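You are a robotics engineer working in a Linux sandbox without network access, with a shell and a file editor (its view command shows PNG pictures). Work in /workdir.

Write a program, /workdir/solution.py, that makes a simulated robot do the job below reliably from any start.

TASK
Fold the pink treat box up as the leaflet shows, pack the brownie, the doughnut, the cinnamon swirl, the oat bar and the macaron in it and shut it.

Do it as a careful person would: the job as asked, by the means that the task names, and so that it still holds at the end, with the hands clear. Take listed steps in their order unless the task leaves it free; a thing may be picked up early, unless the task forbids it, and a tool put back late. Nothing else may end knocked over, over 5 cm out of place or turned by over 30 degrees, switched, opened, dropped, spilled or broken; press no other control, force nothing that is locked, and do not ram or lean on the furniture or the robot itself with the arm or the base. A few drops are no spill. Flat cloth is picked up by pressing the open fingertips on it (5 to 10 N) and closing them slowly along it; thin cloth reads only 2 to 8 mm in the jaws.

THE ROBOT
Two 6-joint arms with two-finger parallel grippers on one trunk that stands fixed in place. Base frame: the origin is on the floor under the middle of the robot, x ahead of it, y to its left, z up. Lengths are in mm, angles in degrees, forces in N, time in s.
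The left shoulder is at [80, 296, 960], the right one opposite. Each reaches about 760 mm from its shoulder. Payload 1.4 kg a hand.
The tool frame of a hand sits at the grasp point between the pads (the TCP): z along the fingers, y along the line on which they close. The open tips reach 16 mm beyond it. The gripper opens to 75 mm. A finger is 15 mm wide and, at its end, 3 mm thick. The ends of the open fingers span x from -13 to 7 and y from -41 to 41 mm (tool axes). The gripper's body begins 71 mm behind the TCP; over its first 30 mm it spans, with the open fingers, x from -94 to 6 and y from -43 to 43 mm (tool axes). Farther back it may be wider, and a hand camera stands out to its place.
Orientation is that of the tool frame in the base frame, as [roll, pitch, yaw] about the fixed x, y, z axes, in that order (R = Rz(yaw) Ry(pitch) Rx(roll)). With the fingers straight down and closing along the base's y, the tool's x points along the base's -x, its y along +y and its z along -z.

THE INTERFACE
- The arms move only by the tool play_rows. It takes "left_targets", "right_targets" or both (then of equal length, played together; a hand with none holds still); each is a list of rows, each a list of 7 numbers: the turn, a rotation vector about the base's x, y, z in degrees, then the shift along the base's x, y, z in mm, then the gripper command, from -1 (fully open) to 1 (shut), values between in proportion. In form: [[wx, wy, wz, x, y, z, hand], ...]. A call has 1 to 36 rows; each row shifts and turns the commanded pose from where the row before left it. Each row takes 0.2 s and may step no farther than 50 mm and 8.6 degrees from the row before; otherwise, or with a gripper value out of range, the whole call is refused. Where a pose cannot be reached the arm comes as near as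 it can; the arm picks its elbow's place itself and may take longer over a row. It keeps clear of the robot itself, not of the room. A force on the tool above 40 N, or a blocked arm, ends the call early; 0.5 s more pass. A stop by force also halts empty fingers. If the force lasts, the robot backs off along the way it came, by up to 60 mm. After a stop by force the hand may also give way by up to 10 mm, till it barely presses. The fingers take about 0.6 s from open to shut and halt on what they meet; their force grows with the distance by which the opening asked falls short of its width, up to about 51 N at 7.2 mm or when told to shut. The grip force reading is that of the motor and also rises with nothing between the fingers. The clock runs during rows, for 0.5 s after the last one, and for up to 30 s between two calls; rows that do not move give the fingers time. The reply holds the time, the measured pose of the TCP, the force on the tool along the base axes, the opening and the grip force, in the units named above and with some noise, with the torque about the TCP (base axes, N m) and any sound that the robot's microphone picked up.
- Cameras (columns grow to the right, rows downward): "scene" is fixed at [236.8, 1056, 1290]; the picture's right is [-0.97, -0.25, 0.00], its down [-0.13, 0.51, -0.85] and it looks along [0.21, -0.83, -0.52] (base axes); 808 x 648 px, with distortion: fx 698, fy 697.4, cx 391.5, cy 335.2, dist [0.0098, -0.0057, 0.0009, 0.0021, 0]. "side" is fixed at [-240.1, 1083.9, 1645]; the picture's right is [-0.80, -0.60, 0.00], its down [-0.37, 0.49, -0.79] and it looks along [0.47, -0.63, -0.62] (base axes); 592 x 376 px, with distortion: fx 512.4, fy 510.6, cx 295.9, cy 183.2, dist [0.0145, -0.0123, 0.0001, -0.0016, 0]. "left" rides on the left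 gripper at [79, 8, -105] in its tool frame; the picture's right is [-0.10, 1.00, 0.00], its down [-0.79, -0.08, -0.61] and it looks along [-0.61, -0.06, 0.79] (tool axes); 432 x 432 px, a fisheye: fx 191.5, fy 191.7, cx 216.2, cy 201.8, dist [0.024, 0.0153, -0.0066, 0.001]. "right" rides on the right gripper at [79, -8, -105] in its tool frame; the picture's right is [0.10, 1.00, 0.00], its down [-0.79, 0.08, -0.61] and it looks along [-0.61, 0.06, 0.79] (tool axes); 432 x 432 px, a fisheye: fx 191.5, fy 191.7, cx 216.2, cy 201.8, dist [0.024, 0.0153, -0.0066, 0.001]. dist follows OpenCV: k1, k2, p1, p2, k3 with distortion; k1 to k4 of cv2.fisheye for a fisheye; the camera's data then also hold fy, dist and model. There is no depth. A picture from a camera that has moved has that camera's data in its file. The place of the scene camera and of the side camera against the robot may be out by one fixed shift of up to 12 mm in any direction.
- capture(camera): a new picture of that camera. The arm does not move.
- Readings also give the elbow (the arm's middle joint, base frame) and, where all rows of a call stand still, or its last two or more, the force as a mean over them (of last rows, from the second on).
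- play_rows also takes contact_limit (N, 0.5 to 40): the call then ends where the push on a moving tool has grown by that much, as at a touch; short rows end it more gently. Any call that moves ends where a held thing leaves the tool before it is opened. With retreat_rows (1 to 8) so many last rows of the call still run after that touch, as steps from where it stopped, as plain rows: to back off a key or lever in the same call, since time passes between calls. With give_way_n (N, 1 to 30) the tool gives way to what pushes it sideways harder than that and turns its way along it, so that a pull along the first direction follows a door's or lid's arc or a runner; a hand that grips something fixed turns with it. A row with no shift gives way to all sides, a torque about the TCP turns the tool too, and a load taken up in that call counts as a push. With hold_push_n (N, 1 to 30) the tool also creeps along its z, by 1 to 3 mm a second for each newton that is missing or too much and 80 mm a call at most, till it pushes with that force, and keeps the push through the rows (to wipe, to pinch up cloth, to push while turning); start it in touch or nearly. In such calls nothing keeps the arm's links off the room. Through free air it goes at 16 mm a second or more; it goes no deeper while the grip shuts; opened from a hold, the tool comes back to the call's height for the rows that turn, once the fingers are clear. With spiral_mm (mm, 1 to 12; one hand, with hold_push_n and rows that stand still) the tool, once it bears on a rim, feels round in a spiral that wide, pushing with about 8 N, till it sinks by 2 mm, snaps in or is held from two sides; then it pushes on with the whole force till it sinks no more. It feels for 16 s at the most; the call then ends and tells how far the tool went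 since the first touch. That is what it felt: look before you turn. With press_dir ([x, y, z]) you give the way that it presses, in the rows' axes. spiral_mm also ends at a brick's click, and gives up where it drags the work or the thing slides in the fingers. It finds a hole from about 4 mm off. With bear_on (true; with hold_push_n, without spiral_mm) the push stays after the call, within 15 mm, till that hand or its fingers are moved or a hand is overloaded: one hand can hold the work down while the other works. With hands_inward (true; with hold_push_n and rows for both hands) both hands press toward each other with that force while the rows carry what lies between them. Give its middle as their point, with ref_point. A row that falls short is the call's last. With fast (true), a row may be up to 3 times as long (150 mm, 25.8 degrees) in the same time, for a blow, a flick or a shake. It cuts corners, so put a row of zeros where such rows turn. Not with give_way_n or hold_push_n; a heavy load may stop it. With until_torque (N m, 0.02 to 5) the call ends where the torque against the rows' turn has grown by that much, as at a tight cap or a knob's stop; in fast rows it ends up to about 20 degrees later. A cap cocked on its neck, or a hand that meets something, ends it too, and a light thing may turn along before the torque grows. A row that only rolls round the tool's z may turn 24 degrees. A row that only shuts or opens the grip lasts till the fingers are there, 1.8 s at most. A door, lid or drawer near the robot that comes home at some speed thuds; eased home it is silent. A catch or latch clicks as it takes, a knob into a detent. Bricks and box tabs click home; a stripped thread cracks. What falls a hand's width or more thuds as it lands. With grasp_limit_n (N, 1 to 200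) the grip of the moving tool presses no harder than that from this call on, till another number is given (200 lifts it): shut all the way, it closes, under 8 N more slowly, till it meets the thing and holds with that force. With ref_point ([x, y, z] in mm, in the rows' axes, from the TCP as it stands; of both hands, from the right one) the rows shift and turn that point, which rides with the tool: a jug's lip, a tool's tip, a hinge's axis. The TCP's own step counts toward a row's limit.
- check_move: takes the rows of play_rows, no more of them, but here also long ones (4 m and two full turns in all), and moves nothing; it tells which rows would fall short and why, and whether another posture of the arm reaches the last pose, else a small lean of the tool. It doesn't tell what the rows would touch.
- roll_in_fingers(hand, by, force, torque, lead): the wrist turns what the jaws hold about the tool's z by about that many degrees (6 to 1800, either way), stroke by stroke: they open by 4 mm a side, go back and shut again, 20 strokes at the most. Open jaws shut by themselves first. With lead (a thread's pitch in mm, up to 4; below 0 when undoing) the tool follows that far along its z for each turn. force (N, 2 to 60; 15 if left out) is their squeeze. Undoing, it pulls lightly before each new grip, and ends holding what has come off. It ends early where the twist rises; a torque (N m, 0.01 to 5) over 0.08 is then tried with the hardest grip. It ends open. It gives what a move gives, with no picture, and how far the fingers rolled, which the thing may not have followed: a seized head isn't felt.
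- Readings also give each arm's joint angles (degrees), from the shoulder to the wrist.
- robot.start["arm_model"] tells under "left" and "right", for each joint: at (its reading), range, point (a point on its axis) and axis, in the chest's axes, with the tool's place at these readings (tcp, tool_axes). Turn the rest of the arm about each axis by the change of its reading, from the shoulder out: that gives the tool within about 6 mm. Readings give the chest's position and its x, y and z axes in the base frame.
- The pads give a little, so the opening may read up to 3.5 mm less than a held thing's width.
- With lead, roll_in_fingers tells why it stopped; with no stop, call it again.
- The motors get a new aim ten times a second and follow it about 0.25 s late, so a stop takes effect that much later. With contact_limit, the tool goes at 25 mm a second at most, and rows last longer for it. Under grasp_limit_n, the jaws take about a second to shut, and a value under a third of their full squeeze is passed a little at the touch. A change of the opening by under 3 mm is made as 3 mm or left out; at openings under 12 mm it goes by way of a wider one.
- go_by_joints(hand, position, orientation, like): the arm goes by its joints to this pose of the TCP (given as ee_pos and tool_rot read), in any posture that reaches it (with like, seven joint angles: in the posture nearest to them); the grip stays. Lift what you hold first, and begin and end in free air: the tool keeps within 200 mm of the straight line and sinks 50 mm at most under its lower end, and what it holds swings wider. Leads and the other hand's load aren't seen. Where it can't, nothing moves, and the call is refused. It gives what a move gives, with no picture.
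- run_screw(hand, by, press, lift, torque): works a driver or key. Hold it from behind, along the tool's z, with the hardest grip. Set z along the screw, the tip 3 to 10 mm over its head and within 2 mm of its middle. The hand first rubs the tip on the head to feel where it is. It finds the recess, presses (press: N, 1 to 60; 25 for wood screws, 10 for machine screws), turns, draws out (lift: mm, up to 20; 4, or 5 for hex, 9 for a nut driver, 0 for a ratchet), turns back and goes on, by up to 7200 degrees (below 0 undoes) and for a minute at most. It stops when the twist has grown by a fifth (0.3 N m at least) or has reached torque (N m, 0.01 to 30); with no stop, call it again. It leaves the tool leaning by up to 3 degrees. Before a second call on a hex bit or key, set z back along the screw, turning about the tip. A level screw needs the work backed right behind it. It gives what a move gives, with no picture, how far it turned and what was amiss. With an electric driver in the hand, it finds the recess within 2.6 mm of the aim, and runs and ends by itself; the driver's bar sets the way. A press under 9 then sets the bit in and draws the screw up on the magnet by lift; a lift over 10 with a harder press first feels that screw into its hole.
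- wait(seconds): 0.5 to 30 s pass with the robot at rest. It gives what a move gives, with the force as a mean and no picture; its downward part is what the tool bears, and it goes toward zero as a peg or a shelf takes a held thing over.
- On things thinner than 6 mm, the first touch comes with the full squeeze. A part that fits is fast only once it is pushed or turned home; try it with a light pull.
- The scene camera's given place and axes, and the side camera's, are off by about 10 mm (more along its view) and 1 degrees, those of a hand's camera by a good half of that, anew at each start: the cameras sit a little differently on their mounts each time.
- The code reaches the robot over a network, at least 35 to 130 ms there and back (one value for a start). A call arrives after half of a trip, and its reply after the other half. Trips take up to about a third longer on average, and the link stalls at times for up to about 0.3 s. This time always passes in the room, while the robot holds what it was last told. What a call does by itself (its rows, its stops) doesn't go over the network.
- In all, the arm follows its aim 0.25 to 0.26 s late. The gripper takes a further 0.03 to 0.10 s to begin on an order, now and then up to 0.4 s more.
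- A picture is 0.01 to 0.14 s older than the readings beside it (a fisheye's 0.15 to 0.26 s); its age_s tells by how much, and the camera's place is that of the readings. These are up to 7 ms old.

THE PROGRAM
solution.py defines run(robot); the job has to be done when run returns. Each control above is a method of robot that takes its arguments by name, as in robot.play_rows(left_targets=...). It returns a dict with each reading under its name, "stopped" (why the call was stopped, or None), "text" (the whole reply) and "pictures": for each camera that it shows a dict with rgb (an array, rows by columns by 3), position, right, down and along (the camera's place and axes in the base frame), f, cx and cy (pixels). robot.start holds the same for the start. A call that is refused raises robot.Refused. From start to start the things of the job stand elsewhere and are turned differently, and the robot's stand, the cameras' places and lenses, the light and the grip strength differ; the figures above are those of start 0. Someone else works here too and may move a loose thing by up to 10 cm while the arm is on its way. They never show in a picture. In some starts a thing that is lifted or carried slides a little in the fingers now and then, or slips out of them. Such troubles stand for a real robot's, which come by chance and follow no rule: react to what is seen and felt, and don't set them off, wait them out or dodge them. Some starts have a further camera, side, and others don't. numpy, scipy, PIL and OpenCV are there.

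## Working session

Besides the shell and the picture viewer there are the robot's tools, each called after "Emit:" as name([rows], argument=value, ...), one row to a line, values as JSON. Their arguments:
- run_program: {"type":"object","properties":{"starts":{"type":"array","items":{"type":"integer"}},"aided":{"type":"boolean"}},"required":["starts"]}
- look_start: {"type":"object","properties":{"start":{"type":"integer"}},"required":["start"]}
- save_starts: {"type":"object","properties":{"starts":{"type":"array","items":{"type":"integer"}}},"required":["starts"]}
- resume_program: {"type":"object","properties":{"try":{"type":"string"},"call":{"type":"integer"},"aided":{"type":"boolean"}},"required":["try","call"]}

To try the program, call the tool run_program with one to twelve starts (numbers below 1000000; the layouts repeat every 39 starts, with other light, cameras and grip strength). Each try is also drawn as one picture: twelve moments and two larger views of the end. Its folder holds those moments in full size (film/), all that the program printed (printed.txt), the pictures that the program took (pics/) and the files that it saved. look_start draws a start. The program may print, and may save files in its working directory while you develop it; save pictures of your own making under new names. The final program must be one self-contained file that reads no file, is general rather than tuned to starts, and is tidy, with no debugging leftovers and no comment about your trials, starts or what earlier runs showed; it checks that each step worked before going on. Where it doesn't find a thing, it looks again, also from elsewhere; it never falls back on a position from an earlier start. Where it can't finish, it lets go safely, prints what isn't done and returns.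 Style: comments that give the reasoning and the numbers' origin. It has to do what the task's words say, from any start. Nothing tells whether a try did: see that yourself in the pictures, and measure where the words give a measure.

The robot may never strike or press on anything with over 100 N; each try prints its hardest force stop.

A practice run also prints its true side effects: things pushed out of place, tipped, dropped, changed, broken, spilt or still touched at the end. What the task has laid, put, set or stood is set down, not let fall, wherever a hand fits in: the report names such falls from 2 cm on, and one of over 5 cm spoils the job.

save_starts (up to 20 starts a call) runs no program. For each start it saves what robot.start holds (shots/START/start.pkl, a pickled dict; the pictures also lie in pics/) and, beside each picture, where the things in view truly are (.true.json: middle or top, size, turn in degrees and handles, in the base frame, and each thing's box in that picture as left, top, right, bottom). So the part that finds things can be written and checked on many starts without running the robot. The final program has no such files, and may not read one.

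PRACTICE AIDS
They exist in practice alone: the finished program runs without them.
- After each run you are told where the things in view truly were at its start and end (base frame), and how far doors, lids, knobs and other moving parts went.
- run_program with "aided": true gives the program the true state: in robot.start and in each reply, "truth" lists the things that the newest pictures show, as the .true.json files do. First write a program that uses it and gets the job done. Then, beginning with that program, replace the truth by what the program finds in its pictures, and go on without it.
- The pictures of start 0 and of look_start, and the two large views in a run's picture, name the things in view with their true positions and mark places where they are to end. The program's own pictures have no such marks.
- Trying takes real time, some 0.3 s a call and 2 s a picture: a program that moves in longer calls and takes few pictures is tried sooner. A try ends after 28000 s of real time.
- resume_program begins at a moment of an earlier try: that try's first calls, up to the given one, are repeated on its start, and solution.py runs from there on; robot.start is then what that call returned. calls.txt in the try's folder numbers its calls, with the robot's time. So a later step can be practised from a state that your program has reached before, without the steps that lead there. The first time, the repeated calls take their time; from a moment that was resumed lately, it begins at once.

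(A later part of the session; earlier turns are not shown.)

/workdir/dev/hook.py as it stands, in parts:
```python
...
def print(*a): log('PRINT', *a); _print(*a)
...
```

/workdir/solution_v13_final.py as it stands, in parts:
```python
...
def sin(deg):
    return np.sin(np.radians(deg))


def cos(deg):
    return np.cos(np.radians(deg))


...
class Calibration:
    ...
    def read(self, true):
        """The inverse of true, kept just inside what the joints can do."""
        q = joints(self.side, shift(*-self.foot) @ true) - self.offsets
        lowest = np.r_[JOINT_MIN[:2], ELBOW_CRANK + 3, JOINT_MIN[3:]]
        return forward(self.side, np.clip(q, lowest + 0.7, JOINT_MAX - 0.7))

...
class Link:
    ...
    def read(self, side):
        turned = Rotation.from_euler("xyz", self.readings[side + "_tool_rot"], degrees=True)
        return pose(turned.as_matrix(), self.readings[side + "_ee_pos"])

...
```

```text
truly, parts that move: pink treat box front wall turns from 90 (shut) to 0 (open) degrees: -0 at the start, -0.1 to 90.9 on the way, 89.5 at the end; pink treat box wall top turns from 90 (shut) to 0 (open) degrees: -0 at the start, -0.1 to 92.4 on the way, 87.5 at the end; pink treat box inner wall turns from 90 (shut) to 0 (open) degrees: -0 at the start, -0 to 126.2 on the way, 91.7 at the end; pink treat box left front ear turns from 90 (shut) to 0 (open) degrees: -0 at the start, -0.9 to 154.9 on the way, 89.6 at the end; pink treat box right front ear turns from 90 (shut) to 0 (open) degrees: -0 at the start, -0.9 to 153.5 on the way, 89.6 at the end; pink treat box left side turns from 90 (shut) to 0 (open) degrees: 0 at the start, 0 to 134.9 on the way, 89.4 at the end; pink treat box right side turns from 90 (shut) to 0 (open) degrees: 0 at the start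, 0 to 134.9 on the way, 89.4 at the end; pink treat box back wall turns from 90 (shut) to 0 (open) degrees: -0 at the start, -1 to 90.5 on the way, 89.3 at the end
The box is folded, packed and shut.

start 311: the program ran to its end; ended at 1541 s after 971 calls; force stops 3, the hardest at 40 N; side effects: none; picture: runs/141_start311/film.png
truly, at the start (base frame, mm): pink treat box middle [504.0, 83.0, 741.0], turned 2.0 degrees; brownie middle [360.0, -181.0, 766.0], turned -97.0 degrees; pink treat box inside top [504.0, 85.0, 743.0], turned 2.0 degrees; doughnut middle [443.0, -197.0, 763.0], turned -101.0 degrees; cinnamon swirl middle [527.0, -214.0, 763.0], turned -61.0 degrees; oat bar middle [363.0, -287.0, 763.0], turned -14.0 degrees; macaron middle [481.0, -310.0, 764.0], turned -101.0 degrees; pink treat box left side middle [381.0, 78.0, 741.0], turned to 0.0 degrees (shut 90.0, open 0.0); pink treat box left front ear middle [386.0, -27.0, 741.0], turned to -0.0 degrees (shut 90.0, open 0.0); pink treat box left back ear middle [378.0, 183.0, 741.0], turned to 0.0 degrees (shut 90.0, open 0.0); serving board middle [431.0, -251.0, 746.0], turned -101.0 degrees; pink treat box front wall middle [508.0, -23.0, 741.0], turned to -0.0 degrees (shut 90.0, open 0.0); pink treat box wall top middle [510.0, -53.0, 741.0], turned to -0.0 degrees (shut 90.0, open 0.0); pink treat box inner wall middle [511.0, -82.0, 741.0], turned to -0.0 degrees (shut 90.0, open 0.0); pink treat box back wall middle [500.0, 189.0, 741.0], turned to -0.0 degrees (shut 90.0, open 0.0); pink treat box left lid wing middle [384.0, 288.0, 741.0], turned to 0.0 degrees (shut 90.0, open 0.0)
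truly, at the end (base frame, mm): pink treat box middle [383.0, 83.0, 741.0], turned -2.0 degrees; brownie middle [335.0, 68.0, 757.0], turned -92.0 degrees; pink treat box inside top [383.0, 85.0, 743.0], turned -2.0 degrees; doughnut middle [441.0, 125.0, 754.0], turned -100.0 degrees; cinnamon swirl middle [328.0, 125.0, 754.0], turned 155.0 degrees; oat bar middle [417.0, 62.0, 754.0], turned -2.0 degrees; macaron middle [380.0, 130.0, 755.0], turned -14.0 degrees; serving board middle [431.0, -251.0, 746.0], turned -101.0 degrees; pink treat box left back ear middle [318.0, 161.0, 768.0], turned to 89.5 degrees (shut 90.0, open 0.0); pink treat box back wall middle [385.0, 163.0, 768.0], turned to 87.7 degrees (shut 90.0, open 0.0); pink treat box right back ear middle [452.0, 157.0, 768.0], turned to 89.5 degrees (shut 90.0, open 0.0); pink treat box lid middle [383.0, 90.0, 793.0], turned to 93.3 degrees (shut 90.0, open 0.0); pink treat box left lid wing middle [293.0, 90.0, 773.0], turned to 95.9 degrees (shut 90.0, open 0.0); pink treat box left side middle [286.0, 86.0, 768.0], turned to 89.5 degrees (shut 90.0, open 0.0); red t-shirt middle [523.0, 740.0, 742.0], its own corners (two of the hem, then the upper outer ends) [[289.0, 577.0, 742.0], [294.0, 910.0, 742.0], [642.0, 990.0, 743.0], [634.0, 485.0, 743.0]], the middle of its top edge [726.0, 736.0, 742.0], 100% lying open; pink treat box right lid wing middle [473.0, 85.0, 773.0], turned to 96.1 degrees (shut 90.0, open 0.0)
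truly, parts that move: pink treat box left side turns from 90 (shut) to 0 (open) degrees: 0 at the start, 0 to 134.3 on the way, 89.5 at the end; pink treat box left front ear turns from 90 (shut) to 0 (open) degrees: -0 at the start, -0.3 to 154 on the way, 89.6 at the end; pink treat box left back ear turns from 90 (shut) to 0 (open) degrees: 0 at the start, -0.2 to 154.3 on the way, 89.5 at the end; pink treat box front wall turns from 90 (shut) to 0 (open) degrees: -0 at the start, -0.1 to 90.9 on the way, 89.5 at the end; pink treat box wall top turns from 90 (shut) to 0 (open) degrees: -0 at the start, -0 to 94.4 on the way, 89.1 at the end; pink treat box inner wall turns from 90 (shut) to 0 (open) degrees: -0 at the start, -0.1 to 125.9 on the way, 90.2 at the end; pink treat box back wall turns from 90 (shut) to 0 (open) degrees: -0 at the start, -0.5 to 90.5 on the way, 87.7 at the end; pink treat box left lid wing turns from 90 (shut) to 0 (open) degrees: 0 at the start, 0 to 162 on the way, 95.9 at the end
pack treat 2 of 5: right arm: stopped in row 20 (right hand): the held thing left the tool; the commanded pose is now the measured one
pack treat 2 of 5: right arm: stopped in row 14 (right hand): the held thing left the tool; the commanded pose is now the measured one
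The box is folded, packed and shut.

start 312: the program ran to its end; ended at 1311 s after 795 calls; force stops 0; side effects: none; picture: runs/141_start312/film.png
truly, at the start (base frame, mm): pink treat box middle [440.0, 357.0, 741.0], turned -30.0 degrees; brownie middle [532.0, -56.0, 766.0], turned 117.0 degrees; pink treat box inside top [441.0, 358.0, 743.0], turned -30.0 degrees; doughnut middle [455.0, -90.0, 763.0], turned 113.0 degrees; cinnamon swirl middle [376.0, -123.0, 763.0], turned 153.0 degrees; oat bar middle [471.0, 29.0, 763.0], turned -160.0 degrees; macaron middle [361.0, -18.0, 764.0], turned 113.0 degrees; pink treat box inner wall middle [358.0, 213.0, 741.0], turned to -0.0 degrees (shut 90.0, open 0.0); pink treat box wall top middle [373.0, 239.0, 741.0], turned to -0.0 degrees (shut 90.0, open 0.0); pink treat box left front ear middle [281.0, 327.0, 741.0], turned to -0.0 degrees (shut 90.0, open 0.0); pink treat box front wall middle [387.0, 265.0, 741.0], turned to -0.0 degrees (shut 90.0, open 0.0); pink treat box left side middle [333.0, 418.0, 741.0], turned to 0.0 degrees (shut 90.0, open 0.0); pink treat box right front ear middle [495.0, 204.0, 741.0], turned to -0.0 degrees (shut 90.0, open 0.0); pink treat box right side middle [547.0, 296.0, 741.0], turned to 0.0 degrees (shut 90.0, open 0.0); pink treat box left back ear middle [385.0, 509.0, 741.0], turned to 0.0 degrees (shut 90.0, open 0.0); pink treat box back wall middle [493.0, 449.0, 741.0], turned to -0.0 degrees (shut 90.0, open 0.0)
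truly, at the end (base frame, mm): pink treat box middle [389.0, 177.0, 741.0], turned -1.0 degrees; brownie middle [342.0, 162.0, 757.0], turned 179.0 degrees; pink treat box inside top [389.0, 179.0, 743.0], turned -1.0 degrees; doughnut middle [337.0, 218.0, 754.0], turned 127.0 degrees; cinnamon swirl middle [432.0, 209.0, 754.0], turned -177.0 degrees; oat bar middle [417.0, 156.0, 754.0], turned 179.0 degrees; macaron middle [387.0, 225.0, 755.0], turned 21.0 degrees; pink treat box left back ear middle [323.0, 255.0, 768.0], turned to 89.5 degrees (shut 90.0, open 0.0); pink treat box back wall middle [390.0, 257.0, 768.0], turned to 87.7 degrees (shut 90.0, open 0.0); pink treat box right back ear middle [458.0, 252.0, 768.0], turned to 89.5 degrees (shut 90.0, open 0.0); pink treat box lid middle [389.0, 184.0, 793.0], turned to 93.4 degrees (shut 90.0, open 0.0); pink treat box left lid wing middle [299.0, 183.0, 773.0], turned to 95.9 degrees (shut 90.0, open 0.0); pink treat box left side middle [292.0, 179.0, 768.0], turned to 89.5 degrees (shut 90.0, open 0.0); pink treat box right lid wing middle [478.0, 179.0, 773.0], turned to 98.7 degrees (shut 90.0, open 0.0); pink treat box right side middle [485.0, 175.0, 768.0], turned to 89.9 degrees (shut 90.0, open 0.0); pink treat box wall top middle [387.0, 101.0, 795.0], turned to 87.7 degrees (shut 90.0, open 0.0)
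truly, parts that move: pink treat box inner wall turns from 90 (shut) to 0 (open) degrees: -0 at the start, -0 to 125.5 on the way, 91.5 at the end; pink treat box wall top turns from 90 (shut) to 0 (open) degrees: -0 at the start, -0.2 to 92.8 on the way, 87.7 at the end; pink treat box left front ear turns from 90 (shut) to 0 (open) degrees: -0 at the start, -0.4 to 152.5 on the way, 89.6 at the end; pink treat box front wall turns from 90 (shut) to 0 (open) degrees: -0 at the start, -0.1 to 90.6 on the way, 89.5 at the end; pink treat box left side turns from 90 (shut) to 0 (open) degrees: 0 at the start, 0 to 134.4 on the way, 89.5 at the end; pink treat box right front ear turns from 90 (shut) to 0 (open) degrees: -0 at the start, -0.7 to 152.5 on the way, 89.6 at the end; pink treat box right side turns from 90 (shut) to 0 (open) degrees: 0 at the start, 0 to 134.8 on the way, 89.9 at the end; pink treat box left back ear turns from 90 (shut) to 0 (open) degrees: 0 at the start, -0.4 to 153.9 on the way, 89.5 at the end
fold the lid's left wing: the box is out of reach
The box is folded, packed and shut.

start 330: the program ran to its end; ended at 1421 s after 839 calls; force stops 0; side effects: none; picture: runs/141_start330/film.png
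truly, at the start (base frame, mm): pink treat box middle [505.0, 288.0, 741.0], turned 33.0 degrees; brownie middle [454.0, 19.0, 766.0], turned -87.0 degrees; pink treat box inside top [504.0, 289.0, 743.0], turned 33.0 degrees; doughnut middle [539.0, 17.0, 763.0], turned -91.0 degrees; cinnamon swirl middle [624.0, 15.0, 763.0], turned -51.0 degrees; oat bar middle [475.0, -84.0, 763.0], turned -4.0 degrees; macaron middle [595.0, -87.0, 764.0], turned -91.0 degrees; pink treat box left back ear middle [345.0, 308.0, 741.0], turned to 0.0 degrees (shut 90.0, open 0.0); pink treat box left side middle [403.0, 220.0, 741.0], turned to 0.0 degrees (shut 90.0, open 0.0); pink treat box left lid wing middle [296.0, 401.0, 741.0], turned to 0.0 degrees (shut 90.0, open 0.0); pink treat box left front ear middle [461.0, 132.0, 741.0], turned to -0.0 degrees (shut 90.0, open 0.0); pink treat box back wall middle [447.0, 376.0, 741.0], turned to -0.0 degrees (shut 90.0, open 0.0); pink treat box lid middle [392.0, 460.0, 741.0], turned to -0.0 degrees (shut 90.0, open 0.0); pink treat box front wall middle [564.0, 200.0, 741.0], turned to -0.0 degrees (shut 90.0, open 0.0); pink treat box wall top middle [580.0, 175.0, 741.0], turned to -0.0 degrees (shut 90.0, open 0.0); pink treat box inner wall middle [596.0, 150.0, 741.0], turned to -0.0 degrees (shut 90.0, open 0.0)
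truly, at the end (base frame, mm): pink treat box middle [409.0, 141.0, 741.0], turned -1.0 degrees; brownie middle [360.0, 119.0, 757.0], turned -1.0 degrees; pink treat box inside top [409.0, 142.0, 743.0], turned -1.0 degrees; doughnut middle [354.0, 183.0, 754.0], turned 179.0 degrees; cinnamon swirl middle [463.0, 178.0, 754.0], turned 159.0 degrees; oat bar middle [434.0, 120.0, 754.0], turned 0.0 degrees; macaron middle [408.0, 185.0, 755.0], turned 118.0 degrees; pink treat box left back ear middle [343.0, 217.0, 768.0], turned to 89.5 degrees (shut 90.0, open 0.0); pink treat box back wall middle [410.0, 221.0, 768.0], turned to 87.7 degrees (shut 90.0, open 0.0); pink treat box right back ear middle [477.0, 216.0, 768.0], turned to 89.5 degrees (shut 90.0, open 0.0); pink treat box left lid wing middle [319.0, 146.0, 773.0], turned to 95.7 degrees (shut 90.0, open 0.0); pink treat box lid middle [409.0, 148.0, 793.0], turned to 93.5 degrees (shut 90.0, open 0.0); pink treat box left side middle [312.0, 142.0, 768.0], turned to 89.5 degrees (shut 90.0, open 0.0); pink treat box right lid wing middle [498.0, 144.0, 773.0], turned to 99.5 degrees (shut 90.0, open 0.0); pink treat box right side middle [506.0, 140.0, 768.0], turned to 89.6 degrees (shut 90.0, open 0.0); pink treat box wall top middle [408.0, 65.0, 795.0], turned to 88.5 degrees (shut 90.0, open 0.0)
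truly, parts that move: pink treat box left back ear turns from 90 (shut) to 0 (open) degrees: 0 at the start, -1.2 to 153.5 on the way, 89.5 at the end; pink treat box left side turns from 90 (shut) to 0 (open) degrees: 0 at the start, 0 to 135 on the way, 89.5 at the end; pink treat box left lid wing turns from 90 (shut) to 0 (open) degrees: 0 at the start, 0 to 161.9 on the way, 95.7 at the end; pink treat box left front ear turns from 90 (shut) to 0 (open) degrees: -0 at the start, -0.9 to 151.5 on the way, 89.6 at the end; pink treat box back wall turns from 90 (shut) to 0 (open) degrees: -0 at the start, -0.5 to 90.5 on the way, 87.7 at the end; pink treat box lid turns from 90 (shut) to 0 (open) degrees: -0 at the start, -0.5 to 93.5 on the way, 93.5 at the end; pink treat box front wall turns from 90 (shut) to 0 (open) degrees: -0 at the start, -0.1 to 91.3 on the way, 89.5 at the end; pink treat box wall top turns from 90 (shut) to 0 (open) degrees: -0 at the start, -0.2 to 93.8 on the way, 88.5 at the end
The box is folded, packed and shut.
```

```bash
cd /workdir && cmp solution.py solution_v13_final.py && echo "solution.py is v13" && python3 - <<'E'
import cv2,numpy as np,glob
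def pics(s): return sorted(glob.glob(f'runs/141_start{s}/pics/*.png'),key=lambda f:int(f.split('/')[-1].split('_')[0]))
ims=[]
for s in (302,303,304,305,306,307,308,309,310,311,312,330):
    im=cv2.resize(cv2.imread(pics(s)[-1])[0:260,110:400],(290,260))
    im=np.uint8(255*(im/255.)**0.75); cv2.putText(im,str(s),(3,252),0,.7,(0,255,255),2); ims.append(im)
    assert open(f'runs/141_start{s}/solution.py').read()==open('solution.py').read()
cv2.imwrite('out/last12.png',np.vstack([np.hstack(ims[i:i+4]) for i in (0,4,8)]))
fs=pics(308)[-48:]
fs=[f for f in fs if 'scene' not in f and 'side' not in f]
fs=fs[::2][-20:]
ims=[]
for f in fs:
    im=cv2.resize(cv2.imread(f)[0:300,50:382],(266,240),interpolation=cv2.INTER_AREA)
    im=np.uint8(255*(im/255.)**0.7); cv2.putText(im,f.split('/')[-1],(3,235),0,.5,(0,255,255),1); ims.append(im)
ims+=[ims[0]*0]*(-len(ims)%5)
cv2.imwrite('out/b308.png',np.vstack([np.hstack(ims[i:i+5]) for i in range(0,len(ims),5)]))
c,s=np.cos(np.radians(9)),np.sin(np.radians(9)); d=np.array([309-368,73-130]); print('308 macaron in box frame',round(c*d[0]+s*d[1]),round(-s*d[0]+c*d[1]))
E
```

```text
solution.py is v13
308 macaron in box frame -67 -47
```

View /workdir/out/last12.png

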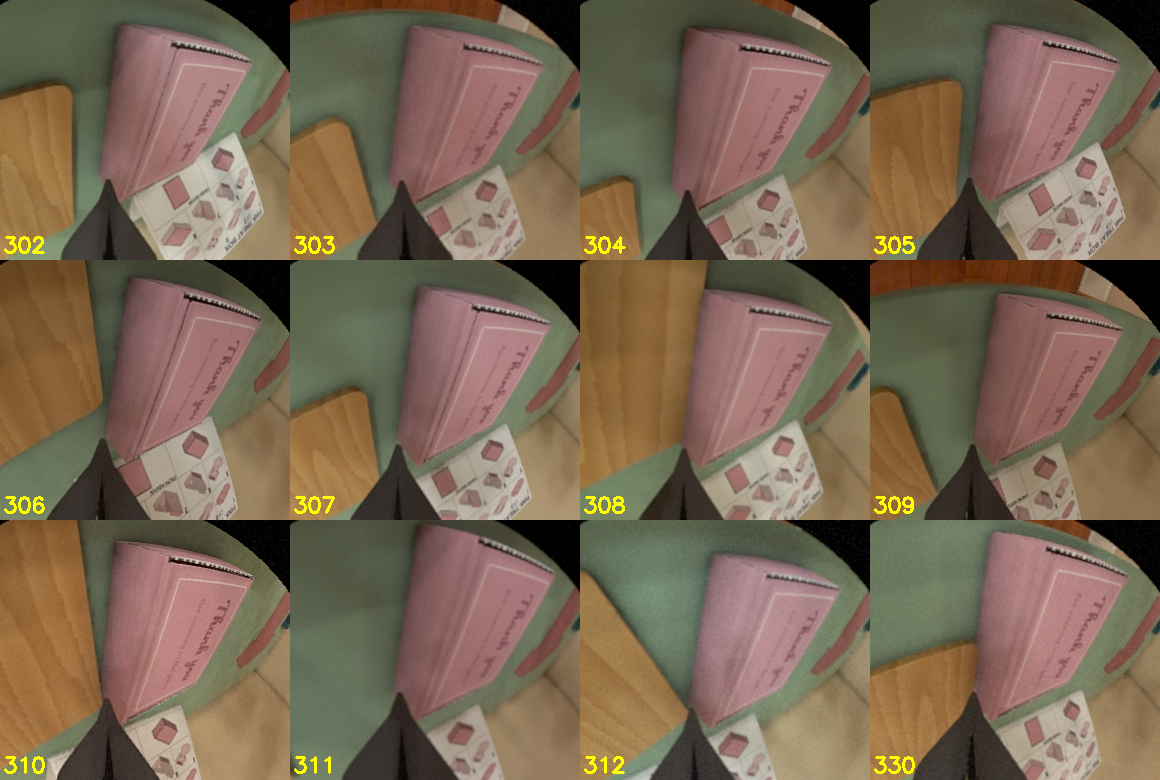

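View /workdir/out/b308.png

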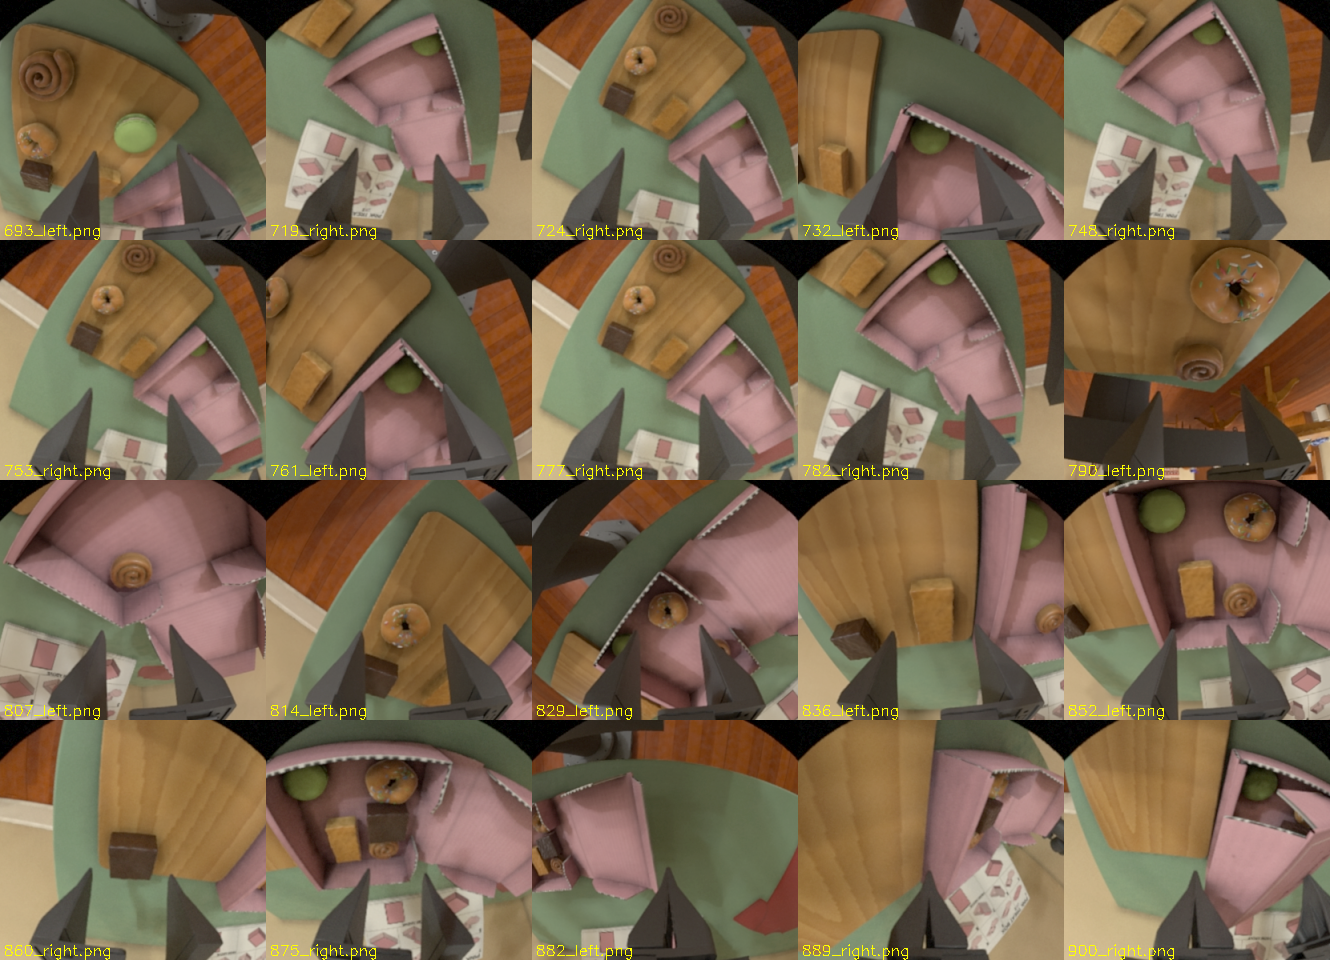

